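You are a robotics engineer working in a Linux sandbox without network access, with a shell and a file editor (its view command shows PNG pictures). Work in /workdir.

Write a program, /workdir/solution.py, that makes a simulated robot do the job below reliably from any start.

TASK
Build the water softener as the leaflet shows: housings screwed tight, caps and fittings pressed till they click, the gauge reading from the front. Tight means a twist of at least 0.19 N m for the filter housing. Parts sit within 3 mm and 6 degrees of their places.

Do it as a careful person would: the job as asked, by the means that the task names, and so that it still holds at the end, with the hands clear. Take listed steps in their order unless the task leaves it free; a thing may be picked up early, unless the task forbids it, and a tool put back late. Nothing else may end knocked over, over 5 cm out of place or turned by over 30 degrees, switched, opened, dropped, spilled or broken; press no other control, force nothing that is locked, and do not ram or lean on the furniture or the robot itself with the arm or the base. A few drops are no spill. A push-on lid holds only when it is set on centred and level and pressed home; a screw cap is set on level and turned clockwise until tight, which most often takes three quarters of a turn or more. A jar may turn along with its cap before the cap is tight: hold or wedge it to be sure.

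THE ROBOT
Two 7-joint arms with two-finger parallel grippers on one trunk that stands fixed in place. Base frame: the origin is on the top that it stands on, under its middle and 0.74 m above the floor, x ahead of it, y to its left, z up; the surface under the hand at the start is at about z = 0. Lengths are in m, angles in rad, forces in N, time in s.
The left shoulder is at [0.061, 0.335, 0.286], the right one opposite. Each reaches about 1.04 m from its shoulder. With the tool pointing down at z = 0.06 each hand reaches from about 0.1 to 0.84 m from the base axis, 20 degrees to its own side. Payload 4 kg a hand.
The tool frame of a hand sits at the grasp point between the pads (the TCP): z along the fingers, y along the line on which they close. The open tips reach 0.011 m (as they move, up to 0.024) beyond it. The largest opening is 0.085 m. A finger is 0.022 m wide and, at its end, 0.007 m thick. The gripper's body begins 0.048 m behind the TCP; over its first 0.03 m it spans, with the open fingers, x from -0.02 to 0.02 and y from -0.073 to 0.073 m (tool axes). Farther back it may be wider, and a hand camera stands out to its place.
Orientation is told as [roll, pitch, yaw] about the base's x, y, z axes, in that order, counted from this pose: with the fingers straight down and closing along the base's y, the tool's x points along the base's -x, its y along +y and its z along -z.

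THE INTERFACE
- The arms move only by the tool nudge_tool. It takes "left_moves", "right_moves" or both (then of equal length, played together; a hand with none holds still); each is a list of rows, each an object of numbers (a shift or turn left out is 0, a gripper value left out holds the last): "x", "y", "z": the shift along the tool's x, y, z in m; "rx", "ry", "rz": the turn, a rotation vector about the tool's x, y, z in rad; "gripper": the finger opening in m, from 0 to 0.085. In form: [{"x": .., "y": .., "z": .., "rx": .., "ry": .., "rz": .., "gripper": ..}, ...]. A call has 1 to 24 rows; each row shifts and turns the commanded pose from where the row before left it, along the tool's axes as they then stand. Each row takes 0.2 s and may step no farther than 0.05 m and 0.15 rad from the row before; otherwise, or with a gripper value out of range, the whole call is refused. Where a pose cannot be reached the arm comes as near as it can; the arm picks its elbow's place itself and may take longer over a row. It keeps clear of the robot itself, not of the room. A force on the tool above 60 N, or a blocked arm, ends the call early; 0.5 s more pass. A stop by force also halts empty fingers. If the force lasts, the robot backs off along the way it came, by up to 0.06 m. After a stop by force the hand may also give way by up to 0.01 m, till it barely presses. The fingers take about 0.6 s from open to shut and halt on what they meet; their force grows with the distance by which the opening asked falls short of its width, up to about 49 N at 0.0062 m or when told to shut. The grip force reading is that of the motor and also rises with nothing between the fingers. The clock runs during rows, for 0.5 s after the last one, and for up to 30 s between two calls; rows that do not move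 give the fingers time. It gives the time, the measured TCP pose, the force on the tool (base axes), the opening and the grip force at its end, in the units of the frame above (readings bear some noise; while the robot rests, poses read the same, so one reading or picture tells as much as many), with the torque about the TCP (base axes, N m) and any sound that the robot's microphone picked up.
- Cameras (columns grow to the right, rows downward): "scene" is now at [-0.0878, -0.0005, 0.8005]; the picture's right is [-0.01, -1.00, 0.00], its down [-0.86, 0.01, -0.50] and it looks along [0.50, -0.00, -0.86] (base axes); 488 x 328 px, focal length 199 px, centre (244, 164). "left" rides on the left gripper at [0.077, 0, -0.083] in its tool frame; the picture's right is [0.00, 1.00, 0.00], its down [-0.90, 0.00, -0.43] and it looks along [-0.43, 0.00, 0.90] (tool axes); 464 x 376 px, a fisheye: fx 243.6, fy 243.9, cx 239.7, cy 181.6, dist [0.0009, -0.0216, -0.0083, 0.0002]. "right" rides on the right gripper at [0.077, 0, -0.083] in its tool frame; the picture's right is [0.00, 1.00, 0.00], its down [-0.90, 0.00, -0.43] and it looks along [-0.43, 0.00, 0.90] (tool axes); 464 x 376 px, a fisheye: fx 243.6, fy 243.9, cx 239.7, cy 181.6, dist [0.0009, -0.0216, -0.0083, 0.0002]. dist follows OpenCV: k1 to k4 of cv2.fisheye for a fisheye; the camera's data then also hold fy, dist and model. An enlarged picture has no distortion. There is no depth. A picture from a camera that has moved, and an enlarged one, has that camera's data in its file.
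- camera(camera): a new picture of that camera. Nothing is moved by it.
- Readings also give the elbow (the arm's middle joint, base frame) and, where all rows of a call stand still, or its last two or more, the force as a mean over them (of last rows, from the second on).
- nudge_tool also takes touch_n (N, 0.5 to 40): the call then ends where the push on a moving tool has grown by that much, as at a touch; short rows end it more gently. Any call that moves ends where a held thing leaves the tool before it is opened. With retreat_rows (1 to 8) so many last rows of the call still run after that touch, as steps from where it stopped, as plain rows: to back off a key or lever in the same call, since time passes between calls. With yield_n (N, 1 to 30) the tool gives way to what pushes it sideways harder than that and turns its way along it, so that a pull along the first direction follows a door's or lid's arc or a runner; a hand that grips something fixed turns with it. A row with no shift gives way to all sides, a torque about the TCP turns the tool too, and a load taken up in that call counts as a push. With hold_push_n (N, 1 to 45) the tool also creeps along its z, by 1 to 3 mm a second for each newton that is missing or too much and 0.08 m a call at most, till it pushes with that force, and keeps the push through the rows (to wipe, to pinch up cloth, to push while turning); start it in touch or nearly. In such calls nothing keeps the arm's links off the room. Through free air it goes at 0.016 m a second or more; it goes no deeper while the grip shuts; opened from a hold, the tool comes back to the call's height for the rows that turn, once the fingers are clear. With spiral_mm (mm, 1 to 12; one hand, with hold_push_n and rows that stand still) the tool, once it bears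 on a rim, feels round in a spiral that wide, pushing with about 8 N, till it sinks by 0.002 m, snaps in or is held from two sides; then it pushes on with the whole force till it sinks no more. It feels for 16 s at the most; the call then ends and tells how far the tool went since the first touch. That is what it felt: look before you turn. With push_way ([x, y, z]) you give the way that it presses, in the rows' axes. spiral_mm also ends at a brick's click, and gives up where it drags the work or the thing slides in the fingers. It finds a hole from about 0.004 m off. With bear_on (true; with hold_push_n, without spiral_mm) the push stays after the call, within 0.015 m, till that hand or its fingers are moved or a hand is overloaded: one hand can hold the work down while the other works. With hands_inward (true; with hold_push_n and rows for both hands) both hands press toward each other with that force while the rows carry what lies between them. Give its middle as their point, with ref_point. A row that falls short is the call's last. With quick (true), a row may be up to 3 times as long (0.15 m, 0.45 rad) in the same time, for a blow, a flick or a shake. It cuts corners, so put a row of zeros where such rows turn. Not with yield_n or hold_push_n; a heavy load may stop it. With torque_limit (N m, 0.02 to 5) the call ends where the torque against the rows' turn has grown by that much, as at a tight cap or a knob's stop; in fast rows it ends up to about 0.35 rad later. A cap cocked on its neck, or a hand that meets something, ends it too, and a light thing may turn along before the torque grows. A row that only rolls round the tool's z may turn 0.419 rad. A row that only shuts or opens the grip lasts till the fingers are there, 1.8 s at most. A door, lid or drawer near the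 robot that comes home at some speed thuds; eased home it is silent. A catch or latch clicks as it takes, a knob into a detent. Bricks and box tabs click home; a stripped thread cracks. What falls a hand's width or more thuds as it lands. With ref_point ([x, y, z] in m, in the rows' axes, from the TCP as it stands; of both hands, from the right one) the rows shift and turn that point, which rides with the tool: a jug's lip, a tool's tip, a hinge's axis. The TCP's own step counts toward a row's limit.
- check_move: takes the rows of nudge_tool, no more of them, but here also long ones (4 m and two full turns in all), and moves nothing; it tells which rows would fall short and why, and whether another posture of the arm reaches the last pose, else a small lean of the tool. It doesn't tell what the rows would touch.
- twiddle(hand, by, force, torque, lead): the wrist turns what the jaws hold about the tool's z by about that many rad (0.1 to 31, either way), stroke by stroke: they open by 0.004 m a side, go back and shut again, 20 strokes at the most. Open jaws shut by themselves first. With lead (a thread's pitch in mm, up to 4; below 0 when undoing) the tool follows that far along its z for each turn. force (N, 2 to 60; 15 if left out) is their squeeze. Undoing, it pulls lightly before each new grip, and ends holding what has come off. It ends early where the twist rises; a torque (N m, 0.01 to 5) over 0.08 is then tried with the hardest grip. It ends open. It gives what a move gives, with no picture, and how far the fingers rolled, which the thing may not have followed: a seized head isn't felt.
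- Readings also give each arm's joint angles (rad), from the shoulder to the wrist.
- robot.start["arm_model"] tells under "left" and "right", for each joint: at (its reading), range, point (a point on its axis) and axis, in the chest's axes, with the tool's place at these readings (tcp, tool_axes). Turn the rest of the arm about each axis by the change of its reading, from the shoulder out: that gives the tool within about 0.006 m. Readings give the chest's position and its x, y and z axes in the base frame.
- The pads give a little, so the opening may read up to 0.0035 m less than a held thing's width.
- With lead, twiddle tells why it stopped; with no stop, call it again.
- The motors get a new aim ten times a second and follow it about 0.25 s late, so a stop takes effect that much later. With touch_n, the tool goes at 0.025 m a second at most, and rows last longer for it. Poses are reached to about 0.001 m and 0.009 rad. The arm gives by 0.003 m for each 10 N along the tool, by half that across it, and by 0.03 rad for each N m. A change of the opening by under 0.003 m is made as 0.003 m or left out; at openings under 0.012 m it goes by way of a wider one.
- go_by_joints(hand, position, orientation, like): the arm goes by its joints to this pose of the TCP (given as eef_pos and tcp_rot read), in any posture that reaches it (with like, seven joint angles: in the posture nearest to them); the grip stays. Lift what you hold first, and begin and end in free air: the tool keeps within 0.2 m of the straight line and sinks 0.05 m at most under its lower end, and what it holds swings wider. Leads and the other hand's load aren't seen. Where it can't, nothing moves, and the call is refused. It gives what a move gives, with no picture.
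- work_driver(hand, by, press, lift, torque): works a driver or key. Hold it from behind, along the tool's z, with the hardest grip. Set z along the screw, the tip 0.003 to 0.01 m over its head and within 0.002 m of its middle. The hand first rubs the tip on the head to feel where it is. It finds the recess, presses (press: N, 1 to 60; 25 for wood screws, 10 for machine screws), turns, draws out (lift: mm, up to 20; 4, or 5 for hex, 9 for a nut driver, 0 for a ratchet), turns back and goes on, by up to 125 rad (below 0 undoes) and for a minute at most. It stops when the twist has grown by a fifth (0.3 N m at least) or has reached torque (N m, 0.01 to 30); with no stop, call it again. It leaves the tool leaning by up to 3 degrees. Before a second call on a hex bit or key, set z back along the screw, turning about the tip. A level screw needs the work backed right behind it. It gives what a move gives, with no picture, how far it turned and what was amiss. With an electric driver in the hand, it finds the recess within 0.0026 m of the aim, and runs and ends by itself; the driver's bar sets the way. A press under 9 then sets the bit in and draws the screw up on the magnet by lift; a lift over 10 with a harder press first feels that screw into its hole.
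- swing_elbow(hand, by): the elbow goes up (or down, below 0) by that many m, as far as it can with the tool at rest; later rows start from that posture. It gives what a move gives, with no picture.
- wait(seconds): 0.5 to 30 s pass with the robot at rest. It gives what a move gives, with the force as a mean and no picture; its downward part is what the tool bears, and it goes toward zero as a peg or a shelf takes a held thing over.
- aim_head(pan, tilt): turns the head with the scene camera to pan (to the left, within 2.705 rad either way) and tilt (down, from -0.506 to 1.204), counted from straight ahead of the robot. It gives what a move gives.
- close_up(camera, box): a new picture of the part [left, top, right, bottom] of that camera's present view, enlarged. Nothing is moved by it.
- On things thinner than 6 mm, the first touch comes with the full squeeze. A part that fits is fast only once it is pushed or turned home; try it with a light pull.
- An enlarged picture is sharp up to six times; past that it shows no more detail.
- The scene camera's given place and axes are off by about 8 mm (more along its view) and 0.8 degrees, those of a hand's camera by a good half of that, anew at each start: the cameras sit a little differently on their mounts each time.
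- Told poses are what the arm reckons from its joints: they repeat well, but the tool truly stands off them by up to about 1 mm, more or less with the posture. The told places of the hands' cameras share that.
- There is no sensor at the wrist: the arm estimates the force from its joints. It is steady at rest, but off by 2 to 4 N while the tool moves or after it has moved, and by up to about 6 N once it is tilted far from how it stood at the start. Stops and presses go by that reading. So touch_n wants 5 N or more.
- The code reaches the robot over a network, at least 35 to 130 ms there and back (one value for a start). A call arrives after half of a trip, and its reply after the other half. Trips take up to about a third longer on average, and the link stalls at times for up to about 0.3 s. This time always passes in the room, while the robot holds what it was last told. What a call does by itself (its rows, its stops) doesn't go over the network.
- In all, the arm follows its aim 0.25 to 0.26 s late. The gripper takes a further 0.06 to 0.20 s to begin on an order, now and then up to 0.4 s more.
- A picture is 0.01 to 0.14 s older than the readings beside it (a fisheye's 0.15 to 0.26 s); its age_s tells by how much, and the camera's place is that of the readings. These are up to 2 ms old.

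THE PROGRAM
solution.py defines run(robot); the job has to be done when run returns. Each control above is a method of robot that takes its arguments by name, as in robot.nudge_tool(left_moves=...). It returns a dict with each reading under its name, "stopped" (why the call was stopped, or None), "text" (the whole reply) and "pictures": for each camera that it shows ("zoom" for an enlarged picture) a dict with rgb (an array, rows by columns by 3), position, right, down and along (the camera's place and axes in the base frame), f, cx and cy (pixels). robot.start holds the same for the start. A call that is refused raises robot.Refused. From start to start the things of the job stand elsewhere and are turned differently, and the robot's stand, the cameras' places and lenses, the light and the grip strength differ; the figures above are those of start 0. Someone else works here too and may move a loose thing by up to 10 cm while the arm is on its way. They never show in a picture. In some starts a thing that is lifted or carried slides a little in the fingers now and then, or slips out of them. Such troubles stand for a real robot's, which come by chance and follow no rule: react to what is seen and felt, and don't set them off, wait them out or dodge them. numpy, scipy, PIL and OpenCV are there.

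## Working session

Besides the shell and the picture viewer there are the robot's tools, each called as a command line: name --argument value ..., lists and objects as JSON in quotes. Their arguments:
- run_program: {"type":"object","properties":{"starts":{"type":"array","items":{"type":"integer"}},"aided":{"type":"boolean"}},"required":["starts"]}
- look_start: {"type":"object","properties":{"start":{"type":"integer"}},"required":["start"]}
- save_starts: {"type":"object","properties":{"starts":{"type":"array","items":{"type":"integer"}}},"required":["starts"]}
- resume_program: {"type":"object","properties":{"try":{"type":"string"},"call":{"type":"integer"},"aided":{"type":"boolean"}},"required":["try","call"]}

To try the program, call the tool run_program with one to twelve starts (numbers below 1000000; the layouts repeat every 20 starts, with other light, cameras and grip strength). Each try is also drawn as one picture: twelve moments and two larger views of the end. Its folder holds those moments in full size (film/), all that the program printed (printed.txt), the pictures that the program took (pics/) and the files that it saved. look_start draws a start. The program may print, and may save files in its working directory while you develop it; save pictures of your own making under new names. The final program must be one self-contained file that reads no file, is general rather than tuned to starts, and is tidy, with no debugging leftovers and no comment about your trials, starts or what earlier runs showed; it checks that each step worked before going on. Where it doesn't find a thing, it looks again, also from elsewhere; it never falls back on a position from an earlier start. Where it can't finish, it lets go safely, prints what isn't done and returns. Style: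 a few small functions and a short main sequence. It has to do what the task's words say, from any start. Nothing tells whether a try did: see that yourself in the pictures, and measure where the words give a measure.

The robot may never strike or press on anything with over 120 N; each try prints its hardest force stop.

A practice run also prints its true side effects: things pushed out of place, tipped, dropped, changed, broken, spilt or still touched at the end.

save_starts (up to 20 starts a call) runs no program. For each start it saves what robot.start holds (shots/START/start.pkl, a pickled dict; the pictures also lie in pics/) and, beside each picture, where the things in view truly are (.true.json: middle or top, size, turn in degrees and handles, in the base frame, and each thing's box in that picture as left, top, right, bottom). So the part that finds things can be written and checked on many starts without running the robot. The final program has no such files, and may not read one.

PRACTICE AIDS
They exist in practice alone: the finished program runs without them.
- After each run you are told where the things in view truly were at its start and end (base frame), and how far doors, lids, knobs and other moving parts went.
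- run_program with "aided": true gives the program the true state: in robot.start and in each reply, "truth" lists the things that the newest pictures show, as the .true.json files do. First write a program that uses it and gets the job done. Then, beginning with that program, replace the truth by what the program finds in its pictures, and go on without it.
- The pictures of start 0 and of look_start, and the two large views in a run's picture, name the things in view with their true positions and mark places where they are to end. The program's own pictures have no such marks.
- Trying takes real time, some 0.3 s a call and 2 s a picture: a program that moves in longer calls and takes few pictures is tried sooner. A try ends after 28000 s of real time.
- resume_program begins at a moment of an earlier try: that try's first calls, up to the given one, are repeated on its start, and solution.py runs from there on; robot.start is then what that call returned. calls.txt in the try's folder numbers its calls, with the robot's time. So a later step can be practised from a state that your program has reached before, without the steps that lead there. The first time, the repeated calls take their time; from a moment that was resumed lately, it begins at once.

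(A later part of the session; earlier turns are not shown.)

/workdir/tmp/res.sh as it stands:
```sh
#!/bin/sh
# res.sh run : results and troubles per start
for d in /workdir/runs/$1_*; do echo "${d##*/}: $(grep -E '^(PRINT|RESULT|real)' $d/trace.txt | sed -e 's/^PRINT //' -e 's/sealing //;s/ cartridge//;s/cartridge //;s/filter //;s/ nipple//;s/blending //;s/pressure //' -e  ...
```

```bash
cd /workdir && tmp/res.sh 026 | cut -c1-220 | head -150; wc -l src/*.py
```

```text
026_start14: sediment: let fall;[ok sediment 105];resin: let fall;[ok resin 107];cap: let fall;11 cap: no hand gets at it;[FAIL cap 49 True];the cap could not be fitted;12 housing: there is no free way for the hand;[FAIL
026_start16: ring: let fall;[ok ring 68];resin: let fall;[ok resin 68];12 carbon: the arm was stopped on its way;[FAIL carbon 26 False];the carbon could not be fitted;7 inlet: the base is not to be seen;2 inlet: regrasp;
026_start17: resin: SLIP;cap: let fall;cap: blocked;[ok cap 77];cap: let fall;11 cap: no hand gets at it;[FAIL cap 54 True];the cap could not be fitted;12 cap: no hand gets at it;[FAIL cap 11 False];the cap could not be 
026_start19: ring: let fall;[ok ring 78];carbon: let fall;[ok carbon 73];cap: let fall;2 cap: blocked;[ok cap 335];cap: let fall;[ok cap 68];housing: let fall;11 housing: no hand gets at it;[FAIL housing 46 True];the hou
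  163 src/a_head.py
  152 src/b_arm.py
  268 src/c_plan.py
  279 src/d_see.py
  169 src/e_find.py
  347 src/f_work.py
   33 src/x_drop.py
   27 src/x_probe.py
   55 src/x_survey.py
   86 src/z_dev.py
 1579 total
```

```bash
cd /workdir && cat src/a_head.py src/b_arm.py
```

```text
"""Builds the water softener of the leaflet with two arms and their cameras.

Lengths are in metres. A part's frame stands in the middle of its foot, with z up its axis. The base's frame stands on
the table under its middle, with x to the right and y to the back as seen from its front.
"""
from collections import Counter, namedtuple
from contextlib import suppress
from dataclasses import dataclass
from itertools import product

import cv2
import numpy as np
from scipy.ndimage import map_coordinates
from scipy.optimize import least_squares
from scipy.spatial import ConvexHull
from scipy.spatial.distance import cdist
from scipy.spatial.transform import Rotation


# A colour is log(red / green) + j log(green / blue), or for the greys the log of their brightness against the ground.
RED, ORANGE, YELLOW, BRASS, GREEN, BLUE = 1 + 0.07j, 0.6 + 0.6j, 0.17 + 0.8j, 0.2 + 0.55j, -0.55 + 0.45j, -0.38 - 0.52j
COLLAR, NEEDLE, WHITE, GREY, BLACK = 0.6 * BLUE, 0.6 * RED, 0.6, -0.35, -0.8


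# An upright cylinder. Of one with a wall, which is the band round a clear tube, only the near side shows. One with a
# face shows only from above (1) or from below (-1). The weight tells how much its outline counts.
Drum = namedtuple("Drum", "bottom top radius x y wall face weight", defaults=(0, 0, 0, 0, 1))


@dataclass(frozen=True)
class Kind:
    name: str
    body: tuple             # drums
    looks: tuple            # pairs of a colour (None: any) and the drum that shows it
    low: float              # height of the fingertips over the foot in a grasp
    squeeze: float          # how far the opening asked falls short of the width
    joint: str              # "rest", "click" or "screw"
    entry: float            # how far above its seat the foot first meets what it goes on
    sure: float             # the least match in an enlarged picture
    hole: float = 0         # radius of the hole that tells its foot from its top

    @property
    def radius(self):
        return self.body[0].radius

    @property
    def height(self):
        return self.body[-1].top

    @property
    def mark(self):
        """The height of the middle of what shows best."""
        return self.height / 2 if self.hole else (self.looks[0][1].bottom + self.looks[0][1].top) / 2


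def cartridge(name, colour):
    side, share = Drum(0.0015, 0.0651, 0.0174), 0.3 if colour == WHITE else 0.7        # a white side is grey in the shade
    looks = ((colour, side._replace(weight=share)), (None, side._replace(weight=1 - share)),
             (WHITE if colour == WHITE else None, Drum(0.0651, 0.0651, 0.0174, face=1)), (None, Drum(0.0665, 0.0735, 0.0058, face=1, weight=2)),
             (None, Drum(0, 0, 0.0174, face=-1)), (None, Drum(0, 0, 0.0062, face=-1, weight=1.5)))
    return Kind(f"{name} cartridge", (Drum(0, 0.066, 0.0175), Drum(0.066, 0.073, 0.0058)), looks, 0.04, 0.007, "rest", 0.031, 0.4)


def nipple(name, colour):
    looks = (colour, Drum(0.0004, 0.0247, 0.0082)), (colour, Drum(0.0247, 0.0425, 0.0061))
    return Kind(f"{name} nipple", (Drum(0, 0.024, 0.0085), Drum(0.024, 0.043, 0.007)), looks, 0.015, 0.01, "click", 0.009, 0.35)


RING = Kind("sealing ring", (Drum(0, 0.009, 0.016),), ((RED, Drum(0.0006, 0.0087, 0.016)),), 0.0015, 0.004, "rest", 0.04, 0.55)
SEDIMENT, RESIN, CARBON = cartridge("sediment", WHITE), cartridge("resin", ORANGE), cartridge("carbon", BLACK)
CAP = Kind("cartridge cap", (Drum(0, 0.014, 0.012),), ((YELLOW, Drum(0.0006, 0.0124, 0.012)),), 0.004, 0.01, "click", 0.007, 0.55, 0.0058)
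HOUSING = Kind("filter housing", (Drum(0, 0.111, 0.029),),
               ((COLLAR, Drum(0.002, 0.014, 0.029, wall=0.0015)), (None, Drum(0.014, 0.111, 0.028, weight=0.5))),
               0.085, 0.007, "screw", 0.1, 0.37)
INLET, OUTLET = nipple("inlet", BLUE), nipple("outlet", GREEN)
KNOB = Kind("blending knob", (Drum(0, 0.02, 0.013),), ((BLACK, Drum(0.0006, 0.0187, 0.013)),), 0.006, 0.01, "click", 0.009, 0.55, 0.004)
GAUGE = Kind("pressure gauge", (Drum(0, 0.022, 0.016),),
             ((WHITE, Drum(0.022, 0.022, 0.0136, face=1, weight=2)), (None, Drum(0, 0, 0.0058, face=-1, weight=2)),
              (None, Drum(0, 0.021, 0.016, weight=0.5))), 0.006, 0.01, "click", 0.009, 0.4)

BASE_HALF, BASE_TOP = np.array([0.138, 0.066]), 0.034
POSTS = [(x, 0.028) for x in (-0.09, 0, 0.09)]
FITTINGS = {INLET: (-0.115, -0.043, 0.0125), OUTLET: (0.115, -0.043, 0.0125),
            KNOB: (0.04, -0.043, 0.0035), GAUGE: (-0.04, -0.043, 0.0055)}       # x, y and radius of socket or pin
FITTING_TOP = 0.043
STEPS = ([(RING, (*post, 0.046)) for post in POSTS]
         + [(kind, (*post, 0.055)) for kind, post in zip((SEDIMENT, RESIN, CARBON), POSTS)]
         + [(CAP, (*post, 0.121)) for post in POSTS]
         + [(HOUSING, (*post, 0.035)) for post in POSTS]
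         + [(kind, (x, y, BASE_TOP)) for kind, (x, y, _) in FITTINGS.items()])

BASE_CORNERS = np.array([(*(BASE_HALF * corner), BASE_TOP - 0.002) for corner in ((1, 1), (-1, 1), (-1, -1), (1, -1))])
FLOORS = (0, 0.004)         # the table and a tray

EAST, NORTH = np.eye(6)[:2]
DOWN = np.diag([-1.0, 1.0, -1.0])
HEADINGS, LYING = np.arange(24) * np.pi / 12, np.pi / 2
HOVER = 0.07
CAMERA = np.array([0.077, 0, -0.083])       # in the tool frame
ROBOT_PILLARS = np.array([(0, 0, 0.05, 0.09), (0.045, 0, 0.033, 0.09), (0, 0, 0.03, 0.9), (-0.08, 0, 0.06, 0.9),
                          (0.06, 0.33, 0.058, 0.36), (0.06, -0.33, 0.058, 0.36)])      # x, y, radius, top
ROBOT_OUTLINE = np.array([(0.06, 0.35), (0.06, -0.35), (-0.15, 0.25), (-0.15, -0.25)])


class Trouble(Exception):
    """An attempt at a step has to be given up."""


class OutOfReach(Trouble):
    """No hand gets to where it is wanted."""


class Blocked(Trouble):
    """A grasp did not work and should not be tried again."""


# ---------------------------------------------------------------- geometry

def frame(position=(0, 0, 0), axes=np.eye(3)):
    position, axes = np.asarray(position, float), np.asarray(axes, float)
    out = np.zeros(np.broadcast_shapes(position.shape[:-1], axes.shape[:-2]) + (4, 4))
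    out[..., :3, :3], out[..., :3, 3], out[..., 3, 3] = axes, position, 1
    return out


def turn(axis, angle):
    vector = np.asarray(angle, float)[..., None] * (np.eye(3)["xyz".index(axis)] if isinstance(axis, str) else axis)
    return Rotation.from_rotvec(vector.reshape(-1, 3)).as_matrix().reshape(vector.shape[:-1] + (3, 3))


def spin(angle):
    return frame(axes=turn("z", angle))


def raised(pose, by):
    return frame((0, 0, by)) @ pose


def carry(pose, points):
    """The points, given in the frame of a pose (or of each of many), in the outer frame."""
    return np.asarray(points) @ np.swapaxes(pose[..., :3, :3], -1, -2) + pose[..., None, :3, 3]


def gap(a, b):
    """Distance and angle between two poses."""
    return np.linalg.norm(a[:3, 3] - b[:3, 3]), Rotation.from_matrix(a[:3, :3].T @ b[:3, :3]).magnitude()


def fingertip(width):
    """How far the fingertips reach beyond the TCP at this opening."""
    return 0.024 - 0.0572 * (1 - np.sqrt(1 - ((width / 2 - 0.006) / 0.0572) ** 2))


def hand_spheres(width):
    """Fingers, gripper, camera and wrist as rows of x, y, z, radius in the tool frame."""
    tip, half = fingertip(width), width / 2
    side = [(x, half + y, tip - z, 0) for x in (-0.011, 0, 0.011) for y in (0, 0.008) for z in (0, 0.018)]
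    side += [(0, half + 0.008, tip - 0.036, 0.014), (0, half + 0.017, tip - 0.053, 0.016), (0, 0.05, -0.068, 0.023),
             (0, 0.018, -0.085, 0.037), (0.078, 0.025, -0.1, 0.022), (0.055, 0.028, -0.165, 0.026)]
    middle = [(0.078, 0, -0.095, 0.022), (0.05, 0, -0.12, 0.025)] + [(0, 0, z, 0.046) for z in (-0.135, -0.19, -0.25, -0.31)]
    return np.vstack([side, np.array(side) * (1, -1, 1, 1), middle])


# ---------------------------------------------------------------- arms

class Arm:
    """One arm: its kinematics, its last readings and its plain moves."""

    def __init__(self, robot, side):
        self.robot, self.side = robot, side
        model, chest = robot.start["arm_model"][side], np.array(robot.start["chest position"])
        self.at, self.limits = np.array(model["at"]), np.array(model["range"])
        self.pivots, self.axes = model["point"] + chest, [a / np.linalg.norm(a) for a in np.array(model["axis"])]
        self.tool = frame(model["tcp"] + chest, np.transpose(model["tool_axes"]))
        self.upright, pivots, axes = (x[0] for x in self.forward(np.zeros((1, 7))))
        self.shoulder = np.r_[pivots[0, :2], pivots[1, 2]]
        self.lengths = np.diff(np.r_[pivots[1::2, 2], self.upright[2, 3]])
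        self.sense = np.round(axes[:, 1] + axes[:, 2])
        self.held = None                        # the thing in the hand and its pose in the tool frame
        self.clicked = False
        self.keep(robot.start)
        self.aim = self.pose                    # the commanded pose
        self.lens, self.mount = View(robot.start["pictures"][side]), np.eye(4)
        self.camera = np.linalg.inv(self.pose) @ self.lens.pose

    def keep(self, reply):
        self.pose = frame(reply[f"{self.side}_eef_pos"], Rotation.from_euler("xyz", reply[f"{self.side}_tcp_rot"]).as_matrix() @ DOWN)
        self.joints, self.width = np.array(reply[f"{self.side}_joint angles"]), reply[f"{self.side}_gripper_width"]
        self.squeeze = reply[f"{self.side}_grip_force"]
        self.clicked |= "snap" in str(reply.get("heard"))
        if self.held and "left the tool" in str(reply.get("stopped")):
            self.aim = self.pose
            raise Trouble("it slipped out of the fingers")
        return reply

    def forward(self, joints):
        """Tool poses, joint pivots and joint axes of many postures."""
        link, pivots, axes = frame(np.zeros((len(joints), 3))), [], []
        for angle, pivot, axis in zip((joints - self.at).T, self.pivots, self.axes):
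            pivots.append(link[:, :3, :3] @ pivot + link[:, :3, 3])
            axes.append(link[:, :3, :3] @ axis)
            rotation = turn(axis, angle)
            link = link @ frame(pivot - rotation @ pivot, rotation)
        return link @ self.tool, np.stack(pivots, 1), np.stack(axes, 1)

    def solve(self, poses):
        """Elbow-up postures for many poses, and each one's least room to a joint's end (below 0: out of reach)."""
        upper, fore, hand = self.lengths
        x, y, z = (poses[:, :3, 3] - hand * poses[:, :3, 2] - self.shoulder).T
        elbow = np.arccos(np.clip((x * x + y * y + z * z - upper ** 2 - fore ** 2) / (2 * upper * fore), -1, 1))
        swing = np.arctan2(y, x)
        lift = np.arctan2(np.hypot(x, y), z) - np.arctan2(fore * np.sin(elbow), upper + fore * np.cos(elbow))
        m = (turn("z", swing) @ turn("y", lift + elbow)).transpose(0, 2, 1) @ poses[:, :3, :3] @ self.upright[:3, :3].T
        flip = np.where(m[:, 0, 2] < -abs(m[:, 1, 2]), -1, 1)
        wrist = (np.arctan2(flip * m[:, 1, 2], flip * m[:, 0, 2]), flip * np.arccos(np.clip(m[:, 2, 2], -1, 1)),
                 np.arctan2(flip * m[:, 2, 1], -flip * m[:, 2, 0]))
        joints = np.column_stack([swing, lift, 0 * x, elbow, *wrist]) * self.sense
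        room = np.minimum(joints - self.limits[:, 0], self.limits[:, 1] - joints) - (0, 0, 0, 0, 0.1, 0, 0.15)
        return joints, np.minimum(room.min(1), elbow - 0.3)

    def body(self, joints, width, load=None):
        """Spheres that cover the hand, its load and the arm's links in many postures: middles and radii."""
        poses, pivots, _ = self.forward(joints)
        spheres = hand_spheres(width) if load is None else np.vstack([hand_spheres(width), load])
        links = np.stack([pivots[:, 3] + t * (pivots[:, 5] - pivots[:, 3]) for t in (0, 0.25, 0.5, 0.75)]
                         + [(pivots[:, 3] * 2 + pivots[:, 1]) / 3], 1)
        return np.concatenate([carry(poses, spheres[:, :3]), links], 1), np.r_[spheres[:, 3], [0.052] * 5]

    def rows(self, goal, step, start=None):
        """The rows of a straight line from the commanded pose."""
        start = self.aim if start is None else start
        shift, twist = goal[:3, 3] - start[:3, 3], Rotation.from_matrix(start[:3, :3].T @ goal[:3, :3]).as_rotvec()
        count = int(max(np.linalg.norm(shift) / step, np.linalg.norm(twist) / 0.14)) + 1
        axes = start[:3, :3] @ turn(twist, np.arange(count) / count)
        return [dict(zip(("x", "y", "z", "rx", "ry", "rz"), np.r_[shift @ a, twist] / count)) for a in axes]

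    def nudge(self, rows, **options):
        return self.keep(self.robot.nudge_tool(**{f"{self.side}_moves": rows}, **options))

    def slide(self, goal, step=0.04, rest=0, **options):
        """Goes straight to a pose and rests there for some rows; tells whether nothing stopped it."""
        rows = self.rows(goal, step) + [{}] * rest
        for first in range(0, len(rows), 24):
            reply = self.nudge(rows[first:first + 24], **options)
            if reply["stopped"] or any("out of reach" in key for key in reply):
                self.aim = self.pose
                return False
        self.aim = goal
        return True

    def swing(self, goal, joints):
        """Goes to a pose by the joints; tells whether the robot found a way."""
        orientation = Rotation.from_matrix(goal[:3, :3] @ DOWN).as_euler("xyz")
        try:
            reply = self.keep(self.robot.go_by_joints(hand=self.side, position=goal[:3, 3].tolist(),
                                                      orientation=orientation.tolist(), like=joints.tolist()))
        except self.robot.Refused:
            return False
        self.aim = self.pose if reply["stopped"] else goal
        if reply["stopped"]:
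            raise Trouble("the arm was stopped on its way")
        return True

    def rise(self, by):
        self.slide(raised(self.aim, by), 0.02)

    def lower(self, goal):
        """Goes slowly to a pose; tells whether it touched something first."""
        return not self.slide(goal, 0.0025, rest=1, touch_n=8)

    def grip(self, width):
        self.nudge([{"gripper": float(np.clip(width, 0, 0.085))}])

    def holds(self, width):
        return -0.0036 < self.width - width < 0.0011 and self.squeeze > 6

    def push(self, force, shift=(0, 0, 0), **options):
        """Pushes straight down with this force, after a sideways shift; gives the force on the tool."""
        rows = self.rows(frame(shift) @ self.aim, 0.01) + [{}] * 6
        reply = self.nudge(rows, hold_push_n=force, push_way=(-self.pose[2, :3]).tolist(), **options)
        self.aim = self.pose
        return np.array(reply[f"{self.side}_ft_force"])

    def press(self, extra=0):
        """Presses ever harder till it clicks, taking back what the arm bends sideways under the load; then eases off."""
        shifts = [np.zeros(3)]
        for force in (20, 35, 45, 45):
            if not self.clicked:
                shifts.append(self.push(force, shifts[-1]) * (0.0003, 0.0003, 0))
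        if extra and not self.clicked:
            self.nudge(self.rows(raised(self.aim, -0.012), 0.001), touch_n=extra)
        self.push(2, -np.sum(shifts[:-1], 0) + np.zeros(3))

    def look(self, point=None, span=0):
        """The view of the hand's camera at rest: all of it, or enlarged to this span round a point."""
        self.keep(self.robot.wait(seconds=0.5))
        self.aim, self.lens.pose = self.pose, self.pose @ self.mount @ self.camera
        correction = self.pose @ self.mount @ np.linalg.inv(self.pose)
        if point is None:
            return View(self.robot.camera(camera=self.side)["pictures"][self.side], correction)
        half = np.clip(span / 2 * self.lens.picture["f"] / np.linalg.norm(point - self.lens.eye), 39, 150)
        middle = np.clip(self.lens.project(point), half, np.array(self.lens.logs.shape[1::-1]) - half)
        box = [int(side) for side in (*(middle - half), *(middle + half))]
        return View(self.robot.close_up(camera=self.side, box=box)["pictures"]["zoom"], correction)

    def load(self):
        """Spheres that cover the held thing, in the tool frame."""
        if self.held is None:
            return None
        thing, pose = self.held
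        ring = thing.kind.radius * np.column_stack([np.cos(HEADINGS[::3]), np.sin(HEADINGS[::3]), np.zeros(8)])
        points = np.vstack([ring + (0, 0, z) for z in np.linspace(0, thing.kind.height, 3)] + [np.zeros(3)])
        return np.column_stack([carry(pose, points), np.zeros(len(points))])
```

```bash
cd /workdir && cat src/c_plan.py
```

```text
# ---------------------------------------------------------------- the table and the plans made for it

@dataclass(eq=False)
class Thing:
    kind: Kind
    pose: np.ndarray
    seated: bool = False

    @property
    def pitch(self):
        """0 if it stands upright, a quarter turn if it lies, half a turn if it is upside down."""
        return LYING * np.round(np.arccos(np.clip(self.pose[2, 2], -1, 1)) / LYING)

    @property
    def middle(self):
        return carry(self.pose, [(0, 0, self.kind.height / 2)])[0]

    @property
    def place(self):
        """The point under its middle on which it rests."""
        return self.middle - (0, 0, self.kind.radius if self.pitch == LYING else self.kind.height / 2)

    def pillars(self):
        """Upright cylinders that cover it, as rows of x, y, radius, top."""
        kind = self.kind
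        if self.pitch == 0:
            return [(*self.pose[:2, 3], drum.radius, self.pose[2, 3] + drum.top) for drum in kind.body]
        axis = carry(self.pose, np.outer(np.linspace(0, kind.height, 5), (0, 0, 1)))
        return [(x, y, kind.radius, z + kind.radius * np.sin(self.pitch)) for x, y, z in axis]


def resting(kind, places, headings, pitch):
    """The poses of a part that rests on each of these places in each of these headings."""
    middles = np.reshape(places, (-1, 1, 3)) + (0, 0, kind.radius if pitch == LYING else kind.height / 2)
    return (frame(middles, turn("z", headings) @ turn("y", pitch)) @ frame((0, 0, -kind.height / 2))).reshape(-1, 4, 4)


class Table:
    """What is known to stand where."""

    def __init__(self):
        self.base, self.things = None, []
        self.spots = []         # flat places on which parts stood at first, each with that part's radius
        self.glimpses = []      # places where the scene camera clearly showed a part

    def move_base(self, pose):
        for thing in self.things:
            if thing.seated:
                thing.pose = pose @ np.linalg.inv(self.base) @ thing.pose
        self.base = pose

    def missing(self):
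        return Counter(kind for kind, _ in STEPS) - Counter(thing.kind for thing in self.things)

    def places(self):
        return np.array([self.base[:3, 3], *(spot for spot, _ in self.spots), *self.glimpses, *(thing.place for thing in self.things)])

    def on_spot(self, thing):
        return any(np.linalg.norm(thing.place - spot) < 0.02 for spot, _ in self.spots)

    def marks(self):
        """What shows best where the base is: its sockets and pins, or the parts that sit on them."""
        marks, seated = [], [thing.kind for thing in self.things if thing.seated]
        for kind, (x, y, radius) in FITTINGS.items():
            colour, drum = kind.looks[-1] if kind in seated else (BRASS, Drum(0, FITTING_TOP - BASE_TOP, radius))
            marks.append((colour, Drum(drum.bottom + BASE_TOP, drum.top + BASE_TOP, drum.radius, x, y)))
        return marks

    def off_base(self, points):
        return (abs((points[..., :2] - self.base[:2, 3]) @ self.base[:2, :2]) - BASE_HALF).max(-1)

    def pillars(self, without):
        studs = [(*post, *size) for post in POSTS for size in ((0.0245, 0.046), (0.006, 0.086))]
        studs = np.array(studs + [(*fitting, FITTING_TOP) for fitting in FITTINGS.values()])
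        studs[:, :2] = studs[:, :2] @ self.base[:2, :2].T + self.base[:2, 3]
        return np.array([*studs, *(pillar for thing in self.things if thing is not without for pillar in thing.pillars())])

    def room(self, points):
        """How far points stay inside the space taken to be free of the leaflet and the walls. It stands on the area
        that the robot and the parts span, widens a little upward and takes in the elbows' ways round the shoulders."""
        places, flat, height = self.places()[:, :2], points.reshape(-1, 3)[:, :2], points[..., 2]
        sides = ConvexHull(np.vstack([places, carry(self.base, BASE_CORNERS)[:, :2], ROBOT_OUTLINE])).equations
        outside = (points[..., :2] @ sides[:, :2].T + sides[:, 2]).max(-1)
        from_place, from_shoulder = (cdist(flat, some).min(1).reshape(height.shape) for some in (places, ROBOT_PILLARS[-2:, :2]))
        over_table = np.minimum(0.55 * height - np.minimum(outside, from_place - 0.05), 0.15 - outside)
        return np.maximum(over_table, np.minimum(0.38 - from_shoulder, height - 0.4))

    def distance(self, points, without=None):
        """How far points are from the nearest known thing."""
        pillars = np.vstack([self.pillars(without), ROBOT_PILLARS])
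        flat, height = points.reshape(-1, 3)[:, :2], points[..., 2]
        beside = (cdist(flat, pillars[:, :2]) - pillars[:, 2]).reshape(*height.shape, len(pillars))
        clear = np.maximum(beside, height[..., None] - pillars[:, 3]).min(-1)
        return np.minimum(clear, np.maximum(self.off_base(points), height - BASE_TOP))

    def clearance(self, points, radii, without=None):
        """How far each sphere stays from everything."""
        return np.min([self.distance(points, without), points[..., 2], self.room(points)], 0) - radii

    def admits(self, thing):
        """Whether a thing could be where it seems to be without standing in another."""
        kind = thing.kind
        core = min(kind.radius, kind.height / 2)
        return self.distance(carry(thing.pose, np.linspace((0, 0, core), (0, 0, kind.height - core), 5)), thing).min() > 0.6 * core


@dataclass
class Plan:
    cost: float
    arm: Arm
    width: float            # of the part between the fingers
    grasp: np.ndarray       # the tool's pose in the part's frame
    goal: np.ndarray        # the part's pose at the end
    final: bool = False     # the goal is its seat


def opening(width):
    return min(width + 0.014, 0.085)


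def pinches(point, width, headings, centred=False):
    """Tool poses in these headings and in several leans whose fingertips reach down to a point."""
    poses = []
    for lean in np.arange(7) * 0.15:
        out = 0.011 * np.cos(lean) if centred else np.clip(0.0015 / max(np.tan(lean), 1e-6), 0.003, 0.011)
        axes = turn("y", lean) @ DOWN
        pose = frame((out, 0, 0) - axes @ (-0.011, 0, fingertip(width)), axes) @ spin([0, np.pi][:1 + (lean > 0)])
        poses.append((frame(point, turn("z", headings))[:, None] @ pose).reshape(-1, 4, 4))
    return np.concatenate(poses)


def grasps(thing):
    """The ways to hold a thing, by its sides or by its ends: each as its width and its tool poses."""
    kind, across = thing.kind, 2 * thing.kind.radius
    if thing.pitch != LYING:
        return [(across, pinches(thing.place + (0, 0, kind.low), across, HEADINGS))]
    along = np.arctan2(thing.pose[1, 2], thing.pose[0, 2]) + HEADINGS[::12]
    flank = carry(thing.pose, [(0, 0, max(0.9 * kind.low, 0.0105))])[0] - (0, 0, min(kind.radius - 0.002, 0.011))
    ways = [(across, pinches(flank, across, along, True)), (kind.height, pinches(thing.middle, kind.height, along + np.pi / 2))]
    return [way for way in ways if way[0] < 0.075]


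def rate(arm, table, poses, width, rise, without=None, least=0.001):
    """The cost of coming down to each pose from a height above it, and the posture up there."""
    low, low_room = arm.solve(poses)
    high, high_room = arm.solve(raised(poses, rise))
    room, lean = np.minimum(low_room, high_room), np.arccos(np.clip(-poses[:, 2, 2], -1, 1))
    cost = 8 * np.maximum(0.25 - room, 0) + 3 * np.maximum(abs(high - low).max(1) - 0.5, 0) + lean + 1.5 * lean ** 2 + 0.5 * (lean > 0.1)
    cost[room < 0.03] = np.inf
    for some in np.array_split(np.flatnonzero(room >= 0.03), 1 + len(poses) // 300):
        if len(some):
            points, radii = arm.body(low[some], width)
            clear = table.clearance(points, radii, without)
            cost[some] += np.where(clear.min(1) > least, 0, np.inf) + (np.maximum(1 - clear[:, radii > 0] / 0.025, 0) ** 2).sum(1)
    return cost, high


def plan_move(arms, table, thing, goals, rise, shunned=()):
    """The cheapest arm and grasp that take a thing from where it is to one of the goal poses."""
    best = None
    for (rank, arm), (width, picks) in product(enumerate(arms), grasps(thing)):
        cost, pick_joints = rate(arm, table, picks, opening(width), HOVER, thing)
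        detour = np.linalg.norm(thing.middle - arm.shoulder) - np.linalg.norm(thing.middle - arms[1 - rank].shoulder)
        cost += 0.6 * abs(pick_joints - arm.joints).max(1) + 2.5 * rank + 25 * max(detour - 0.05, 0)
        for pose in shunned:
            cost[(abs(picks[:, :3, 1] @ pose[:3, 1]) > 0.9) & (np.linalg.norm(picks[:, :2, 3] - pose[:2, 3], axis=1) < 0.03)] = np.inf
        chosen = [i for i in np.argsort(cost)[:max(2000 // len(goals), 12)] if np.isfinite(cost[i])]
        if not chosen:
            continue
        holds = np.linalg.inv(thing.pose) @ picks[chosen]
        place_cost, place_joints = rate(arm, table, (goals @ holds[:, None]).reshape(-1, 4, 4), opening(width), rise, thing)
        way = abs(place_joints.reshape(len(chosen), -1, 7) - pick_joints[chosen, None]).max(2)
        total = cost[chosen, None] + place_cost.reshape(way.shape) + 0.8 * way
        i, j = np.unravel_index(total.argmin(), total.shape)
        if total[i, j] < (best.cost if best else np.inf):
            best = Plan(total[i, j], arm, width, holds[i], goals[j])
    return best


def routes(arm, goal):
    """Ever higher ways to a pose, each as its stops and their postures: directly, or by way of a place between."""
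    lowest = min(arm.aim[2, 3], goal[2, 3])
    for level in np.arange(lowest, max(lowest, 0.44) + 0.02, 0.02):
        start, end = (raised(pose, max(level - pose[2, 3], 0)) for pose in (arm.aim, goal))
        joints, room = arm.solve(np.array([start, end]))
        if level <= arm.aim[2, 3]:
            joints[0], room[0] = arm.joints, 1
        if room.min() > 0:
            yield [start, end], joints
            for ahead in (0, 0.12):
                middle = frame((start[:3, 3] + end[:3, 3]) / 2 + (ahead, 0, 0), arm.forward(joints.mean(0)[None])[0][0, :3, :3])
                between, room = arm.solve(middle[None])
                if room > 0:
                    yield [start, middle, end], np.vstack([joints[0], between, joints[1]])


def hops(arm, first, last, goal):
    """Poses and postures from one posture to another, so close that the tool keeps near the straight line between them."""
    postures = np.linspace(first, last, 5)
    poses = arm.forward(postures)[0]
    if (abs(poses - np.linspace(poses[0], poses[-1], 5))[:, :3, 3] < (0.08, 0.08, 0.03)).all():
        return [(goal, last)]
    return hops(arm, first, postures[2], poses[2]) + hops(arm, postures[2], last, goal)


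def travel(arm, table, goal, tries=3):
    """Takes the hand to a pose, as low over the table as clears everything on the way."""
    best = -0.02, None, None
    for stops, joints in routes(arm, goal):
        way = np.linspace(joints[:-1], joints[1:], 24).reshape(-1, 7)
        clear = table.clearance(*arm.body(way, arm.width, arm.load()), arm.held and arm.held[0]).min()
        if clear > best[0] + 0.002:
            best = clear, stops, joints
        if clear > (0.014 if arm.held else 0.025):
            break
    _, stops, joints = best
    if stops is None or not tries:
        raise OutOfReach("there is no free way for the hand")
    if stops[0][2, 3] > arm.aim[2, 3] + 0.002:
        arm.slide(stops[0])
    if not all(arm.swing(*hop) for leg in zip(joints, joints[1:], stops[1:]) for hop in hops(arm, *leg)):
        arm.rise(0.05)
        travel(arm, table, goal, tries - 1)
    elif stops[-1][2, 3] > goal[2, 3] + 0.002:
        arm.slide(goal)


def make_room(idle, busy, table, poses):
    """Moves the idle arm aside if it stands in the way of the other one's poses."""
    stops = np.vstack([busy.joints, busy.solve(np.array(poses))[0]])
    swept = busy.body(np.concatenate([np.linspace(a, b, 6) for a, b in zip(stops, stops[1:])]), 0.06)

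    def distance(joints, others, sizes):
        """As seen from above, so that the arms never cross."""
        others, sizes = others[:, sizes > 0.02, :2].reshape(-1, 2), np.tile(sizes[sizes > 0.02], len(others))
        points, radii = idle.body(joints, idle.width)
        return np.array([(cdist(p[radii > 0.01, :2], others) - sizes - radii[radii > 0.01, None]).min() for p in points])

    if distance(idle.joints[None], *swept)[0] > 0.06:
        return
    outward = turn("z", np.sign(idle.shoulder[1]) * np.arange(-0.9, 2.2, 0.25))
    places = carry(frame(idle.shoulder * (1, 1, 0), outward), [(0.22, 0, 0.3), (0.3, 0, 0.3), (0.4, 0, 0.3), (0.5, 0, 0.3), (0.26, 0, 0.46)])
    parks = frame(places[table.room(places) > 0.05][:, None], turn("z", HEADINGS[::4]) @ DOWN).reshape(-1, 4, 4)
    cost, joints = rate(idle, table, parks, idle.width, 0)
    free = np.isfinite(cost)
    cost[free] += 0.5 * abs(joints[free] - idle.joints).max(1) - 40 * np.minimum(distance(joints[free], *swept), 0.18)
    standing = busy.body(busy.joints[None], busy.width)
    for i in np.argsort(cost)[:min(free.sum(), 60)]:
        cost[i] -= 100 - 100 * max(0.04 - distance(np.linspace(idle.joints, joints[i], 8)[2:], *standing).min(), 0)
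    travel(idle, table, parks[cost.argmin()])


def go(arms, arm, table, *poses):
    """Takes an arm to the first of some poses, with the other one out of the way of them all."""
    arms.sort(key=lambda other: other is not arm)
    make_room(arms[1], arm, table, poses)
    travel(arm, table, poses[0])


def withdraw(arm, table):
    """Draws the hand from wherever it starts up and in, to the space over the work area."""
    pose = raised(arm.aim, max(0.3 - arm.aim[2, 3], 0))
    inward = (table.base[:3, 3] + arm.shoulder) / 2 - pose[:3, 3]
    poses = frame(pose[:3, 3] + np.outer(np.arange(8) / 10, inward * (1, 1, 0)), pose[:3, :3])
    clear = table.clearance(*arm.body(arm.solve(poses)[0], arm.width)).min(1)
    arm.slide(poses[np.minimum(clear, 0.04).argmax()])
```

```bash
cd /workdir && cat src/f_work.py
```

```text
# ---------------------------------------------------------------- handling

def approach(arms, table, thing, plan):
    """Lowers the open fingers round a thing, which is looked at from two heights on the way."""
    arm, kind, views = plan.arm, thing.kind, []
    go(arms, arm, table, raised(thing.pose @ plan.grasp, HOVER), raised(plan.goal @ plan.grasp, HOVER))
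    arm.grip(opening(plan.width))
    for height in (0.025, 0):
        views.append(arm.look(thing.middle, span(kind)))
        before, pose = thing.pose, examine(views, thing, 0.012, 1.3, 0.08, 0.12 if table.on_spot(thing) else 0.01)
        if pose is None:
            table.things.remove(thing)
            raise Trouble("it is no longer where it was")
        thing.pose = pose
        if gap(before, pose)[1] > 0.3 or np.isinf(rate(arm, table, pose @ plan.grasp[None], opening(plan.width), 0, thing, -0.001)[0][0]):
            raise Trouble("it needs another grasp")
        arm.slide(raised(pose @ plan.grasp, height), 0.005, rest=1, touch_n=8)
        if gap(arm.pose, raised(pose @ plan.grasp, height))[0] > 0.003:
            raise Blocked("the hand did not get round it")


def pick(arms, table, thing, plan):
    """Takes a thing and lifts it."""
    arm, kind = plan.arm, thing.kind
    approach(arms, table, thing, plan)
    arm.grip(plan.width - kind.squeeze)
    if not arm.holds(plan.width):
        raise Blocked("the fingers did not close on it")
    hold = np.linalg.inv(arm.pose) @ thing.pose
    centre = carry(hold, [(0, 0, kind.height / 2)])[0]
    arm.held = thing, frame((0, -centre[1], 0)) @ hold
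    if thing.pitch == LYING:
        arm.held = thing, arm.held[1] @ squared(arm.held[1], kind)
    arm.rise(0.03)


def squared(hold, kind):
    """The turn about its middle by which the jaws set a lying thing square to them."""
    axis = hold[:3, 2]
    square = axis * ((0, 1, 0) if abs(axis[1]) > 0.7 else (1, 0, 1))
    rotation = hold[:3, :3].T @ Rotation.align_vectors([square], [axis])[0].as_matrix() @ hold[:3, :3]
    return frame((0, 0, kind.height / 2), rotation) @ frame((0, 0, -kind.height / 2))


def aim_load(arm, plan):
    """The tool's pose that puts the held thing on its goal, after a look whether it has slid down or turned."""
    thing, hold = arm.held
    if not arm.holds(plan.width):
        raise Trouble("it slipped out of the fingers")
    view = arm.look(Thing(thing.kind, arm.pose @ hold).middle, span(thing.kind) - 0.02)
    sunk = frame(np.outer(np.arange(-3, 40), (0, 0, -0.001))) @ arm.pose @ hold
    scores = match([view], thing.kind.looks, sunk, 0.0012)
    if scores.max() > scores[:6].max() + 0.17:
        hold = np.linalg.inv(arm.pose) @ sunk[scores.argmax()]
    if thing.kind is GAUGE:
        pose, clear = read_dial([view], arm.pose @ hold)
        hold = hold @ spin(turned(arm.pose @ hold, pose) * (clear > GAUGE.sure))
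    arm.held = thing, hold
    return plan.goal @ np.linalg.inv(hold)


def turned(a, b):
    """The angle about its own axis by which one pose is turned against another."""
    return Rotation.from_matrix(a[:3, :3].T @ b[:3, :3]).as_rotvec()[2]


def release(arm):
    thing, hold = arm.held
    thing.pose, arm.held = arm.pose @ hold, None
    arm.grip(opening(arm.width))


def set_down(arm, table, plan):
    """Sets the held thing on a free spot."""
    thing = arm.held[0]
    travel(arm, table, raised(plan.goal @ np.linalg.inv(arm.held[1]), 0.03))
    arm.lower(raised(aim_load(arm, plan), -0.006))
    release(arm)
    thing.pose = plan.goal
    arm.rise(0.05)


def insert(arms, table, plan):
    """Lowers the held thing on to its seat, feeling for the way if it lands on a rim."""
    arm, thing = plan.arm, plan.arm.held[0]
    kind, seat = thing.kind, np.linalg.inv(table.base) @ plan.goal
    above = raised(seat @ np.linalg.inv(arm.held[1]), kind.entry + 0.03)
    travel(arm, table, table.base @ above)
    check_base(arms, arm, table)
    if gap(arm.pose, table.base @ above)[0] > 0.012:
        travel(arm, table, table.base @ above)
    plan.goal = table.base @ seat
    tool = aim_load(arm, plan)
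    arm.slide(raised(tool, max(arm.pose[2, 3] - tool[2, 3], kind.entry + 0.012)), 0.01, rest=1)
    limit = tool[2, 3] + {"rest": 0.007, "click": 0.005, "screw": 0.04}[kind.joint]
    for spirals_left in (2, 1, 0):
        if not arm.clicked and not arm.lower(raised(arm.aim, tool[2, 3] - 0.012 - arm.aim[2, 3])):
            raise Trouble("there was nothing under it")
        if arm.pose[2, 3] < limit or arm.clicked:
            return
        if spirals_left:
            arm.push(12 if kind.joint == "click" else 5, spiral_mm=4)
            arm.push(2)
    raise Trouble("it did not go on to its seat")


def reach_over(arms, table, thing, height, width):
    """Brings a hand, pointing down and opened this wide, over a seated thing; gives the pose in which its fingertips
    are at this height over the thing's foot."""
    poses = frame(thing.pose[:3, 3] + (0, 0, height + fingertip(width)), turn("z", HEADINGS) @ DOWN)
    options = []
    for rank, arm in enumerate(arms):
        ways = np.vstack([frame(poses[:1, :3, 3], turn("z", turned(poses[0], arm.aim) * -1) @ DOWN), poses])
        cost, joints = rate(arm, table, ways, width, 0.03, thing)
        cost += 5 * rank + abs(joints - arm.joints).max(1)
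        options.append((cost.min(), arm, ways[cost.argmin()]))
    cost, arm, pose = min(options, key=lambda option: option[0])
    if np.isinf(cost):
        raise Trouble("no hand gets at it")
    go(arms, arm, table, raised(pose, thing.kind.height - height + 0.02))
    arm.grip(width)
    return arm, pose


def touch_top(arms, table, thing):
    """Sets the shut fingers on a thing; gives the arm and how far the thing stands above its seat."""
    arm, pose = reach_over(arms, table, thing, thing.kind.height, 0)
    if not arm.lower(raised(pose, -0.008)):
        table.things.remove(thing)
        raise Trouble("it is not on its seat")
    return arm, arm.pose[2, 3] - pose[2, 3]


def place(arms, table, plan):
    """Puts the held thing on its seat, presses it if it is to click, and lifts the fingers clear of it."""
    arm, thing = plan.arm, plan.arm.held[0]
    insert(arms, table, plan)
    if thing.kind.joint == "click":
        arm.press()
    release(arm)
    thing.pose, thing.seated = plan.goal, True
    arm.rise(thing.kind.height - thing.kind.low + 0.02)


def press_home(arms, table, thing):
    """Presses on a thing with the shut fingers unless it has clicked."""
    for presses_left in (2, 1, 0):
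        if any(arm.clicked for arm in arms):
            return
        if presses_left:
            arm, _ = touch_top(arms, table, thing)
            arm.press(extra=9)
            arm.rise(0.02)
    thing.seated = False
    raise Trouble("it did not click")


def twist(arms, table, housing, turns):
    """Screws a housing by at most so many turns, or undoes it; tells whether the full torque was reached."""
    arm, pose = reach_over(arms, table, housing, HOUSING.low + 0.006, opening(2 * HOUSING.radius))
    arm.lower(pose)
    way = int(np.sign(turns))
    for _ in range(abs(turns)):
        stop = arm.keep(arm.robot.twiddle(hand=arm.side, by=6.3 * way, force=30, torque=0.45, lead=3 * way))["stopped"]
        if stop:
            break
    arm.grip(opening(2 * HOUSING.radius))
    arm.aim = arm.pose
    arm.rise(0.04)
    return "torque asked" in str(stop)


def screw_home(arms, table, housing):
    """Screws a housing tight and feels whether it is all the way down; if not, it is undone again."""
    tight = twist(arms, table, housing, 3)
    arm, proud = touch_top(arms, table, housing)
    arm.rise(0.02)
    if not tight or proud > 0.003:
        twist(arms, table, housing, -3)
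        housing.seated = False
        raise Trouble("it did not screw tight")


def shows_seated(arm, thing, trust):
    """Whether a hand's camera shows a thing standing on its seat."""
    pose, clear = settle([arm.look(thing.middle, span(thing.kind))], thing.kind, thing.pose, (0.002, 0.001, 0.0005))
    return clear * trust > thing.kind.sure and gap(pose, thing.pose)[0] < 0.007


def check_resting(arms, table, thing):
    """Makes sure by the camera, if need be from other places, that a loose thing stands on its seat."""
    arm = arms[0]
    for _ in range(3):
        if shows_seated(arm, thing, 1.4):
            return
        arm = outlook(arms, table, thing.middle, 0.3, arm.lens.eye)
    table.things.remove(thing)
    raise Trouble("it is not on its seat")


def true_up_gauge(arms, table, gauge):
    """Turns the seated gauge until it reads from the front."""
    arm = arms[0]
    arm.rise(0.02)
    for _ in range(5):
        pose, clear = read_dial([arm.look(gauge.middle, span(GAUGE))], gauge.pose)
        error = turned(pose, table.base)
        if clear > GAUGE.sure and abs(error) < 0.04:
            return
        arm, grasp = reach_over(arms, table, gauge, GAUGE.low, opening(2 * GAUGE.radius))
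        if clear > GAUGE.sure:
            arm.lower(grasp)
            arm.grip(0)
            arm.slide(frame(grasp[:3, 3], turn("z", error + 0.02 * np.sign(error)) @ grasp[:3, :3]), rest=2)
            arm.grip(opening(2 * GAUGE.radius))
            arm.rise(0.04)
    raise Trouble("it does not read from the front")


# ---------------------------------------------------------------- the job

def free_spots(table, thing):
    """The spots on which there is room for a thing, the nearest first."""
    spots = np.reshape([spot for spot, radius in table.spots if radius > thing.kind.radius - 0.006], (-1, 3))
    spots = spots[table.distance(spots, thing) > max(thing.kind.radius, thing.kind.height / 2) + 0.006]
    return spots[np.argsort(np.linalg.norm(spots - thing.place, axis=1))]


def next_move(arms, table, thing, seat, shunned=(), moves=3):
    """The first of at most so many moves that take a thing to its seat, by way of standing or lying on a spot.
    A thing that has left its spot may stand askew, so it is stood on one first."""
    kind, spots = thing.kind, free_spots(table, thing)
    seats = table.base @ frame(seat) @ spin([0] if kind is GAUGE else HEADINGS)
    direct = plan_move(arms, table, thing, seats, kind.entry + 0.03, shunned) if thing.pitch == 0 else None
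    if direct:
        direct.final = True
        if table.on_spot(thing):
            return direct
    standing = [resting(kind, spot, HEADINGS[::2], 0) for spot in spots[:13 if moves == 3 else 3]]
    lying = resting(kind, spots[:3], HEADINGS[::4], LYING)[:, None]
    for choices, left in ((standing, 1), (lying, 2))[:moves - 1]:
        plans = []
        for goals in choices if thing.pitch <= LYING or left == 2 else ():
            plan = plan_move(arms, table, thing, goals, 0.03, shunned)
            onward = plan and next_move(arms, table, Thing(kind, plan.goal), seat, (), left)
            if onward:
                plan.cost += onward.cost
                plans.append(plan)
        if plans or direct:
            return min(plans, key=lambda plan: plan.cost, default=direct)
    return direct


def put_aside(arms, table):
    """Puts the held thing down, as it hangs, on the free spot that is easiest to reach."""
    arm, (thing, hold) = arms[0], arms[0].held
    arm.rise(thing.kind.entry + 0.02)
    places = np.vstack([free_spots(table, thing), thing.place])
    goals = resting(thing.kind, places, HEADINGS, Thing(thing.kind, arm.pose @ hold).pitch)
    cost, joints = rate(arm, table, goals @ np.linalg.inv(hold), opening(arm.width), 0.03, thing)
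    goal = goals[np.argmin(cost + abs(joints - arm.joints).max(1))]
    go(arms, arm, table, raised(goal @ np.linalg.inv(hold), 0.03))
    arm.lower(raised(arm.aim, -0.045))
    release(arm)
    thing.pose = goal


def recover(arms, table):
    """After a mishap: puts down what is still held, or strikes off what is lost, and lifts the hand."""
    arm = arms[0]
    arm.aim = arm.pose
    if arm.held and (arm.holds(2 * arm.held[0].kind.radius) or arm.holds(arm.held[0].kind.height)):
        put_aside(arms, table)
    elif arm.held:
        table.things.remove(arm.held[0])
        arm.held = None
    if arm.width < 0.08:
        arm.grip(arm.width + 0.012)
    arm.rise(0.06 * (arm.pose[2, 3] < 0.22))


def find_part(arms, table, kind, seat, near):
    """The part for a step. A missing one is sought, first on its seat, on to which it may have fallen."""
    if kind in table.missing():
        thing = Thing(kind, table.base @ frame(seat), True)
        if shows_seated(outlook(arms, table, thing.middle, 0.3), thing, 1):
            table.things.append(thing)
            return thing
        search(arms, table, [kind], near)
    loose = [thing for thing in table.things if thing.kind is kind and not thing.seated]
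    return min(loose, key=lambda thing: np.linalg.norm(thing.place - table.base[:3, 3]), default=None)


def bring(arms, table, thing, seat, shunned):
    """Takes a thing to its seat in one move or several."""
    for _ in range(4):
        plan = next_move(arms, table, thing, seat, shunned) or next_move(arms, table, thing, seat)
        if not plan:
            break
        pick(arms, table, thing, plan)
        if plan.final:
            return place(arms, table, plan)
        set_down(plan.arm, table, plan)
    raise Trouble("no hand gets at it")


def fit_part(arms, table, kind, seat):
    """Does one step of the leaflet, trying afresh after each mishap."""
    shunned, near, searches_left = [], table.base[:3, 3], 2
    for attempt in range(12):
        try:
            if attempt:
                recover(arms, table)
            thing = find_part(arms, table, kind, seat, near)
            if thing is None:
                searches_left -= 1
                raise Trouble("it is not to be seen")
            arms[0].clicked = arms[1].clicked = False
            if not thing.seated:
                bring(arms, table, thing, seat, shunned)
            {"rest": check_resting, "click": press_home, "screw": screw_home}[kind.joint](arms, table, thing)
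            return thing
        except Trouble as trouble:
            print(f"{kind.name}: {trouble}")
            near = arms[0].pose[:3, 3] * (1, 1, 0)
            if isinstance(trouble, Blocked):
                shunned.append(arms[0].pose)
            if not searches_left:
                break
    raise Trouble(f"the {kind.name} could not be fitted")


def run(robot):
    arms, table, done = [Arm(robot, "left"), Arm(robot, "right")], Table(), 0
    try:
        survey(robot, arms, table)
        for kind, seat in STEPS:
            thing = fit_part(arms, table, kind, seat)
            if kind is GAUGE:
                true_up_gauge(arms, table, thing)
            done += 1
        print("The water softener is built.")
    except Trouble as trouble:
        print(f"Stopped, as {trouble}. Not done: {', '.join(kind.name for kind, _ in STEPS[done:])}.")
        with suppress(Trouble):
            recover(arms, table)
    arms[0].rise(max(0.24 - arms[0].pose[2, 3], 0))
```

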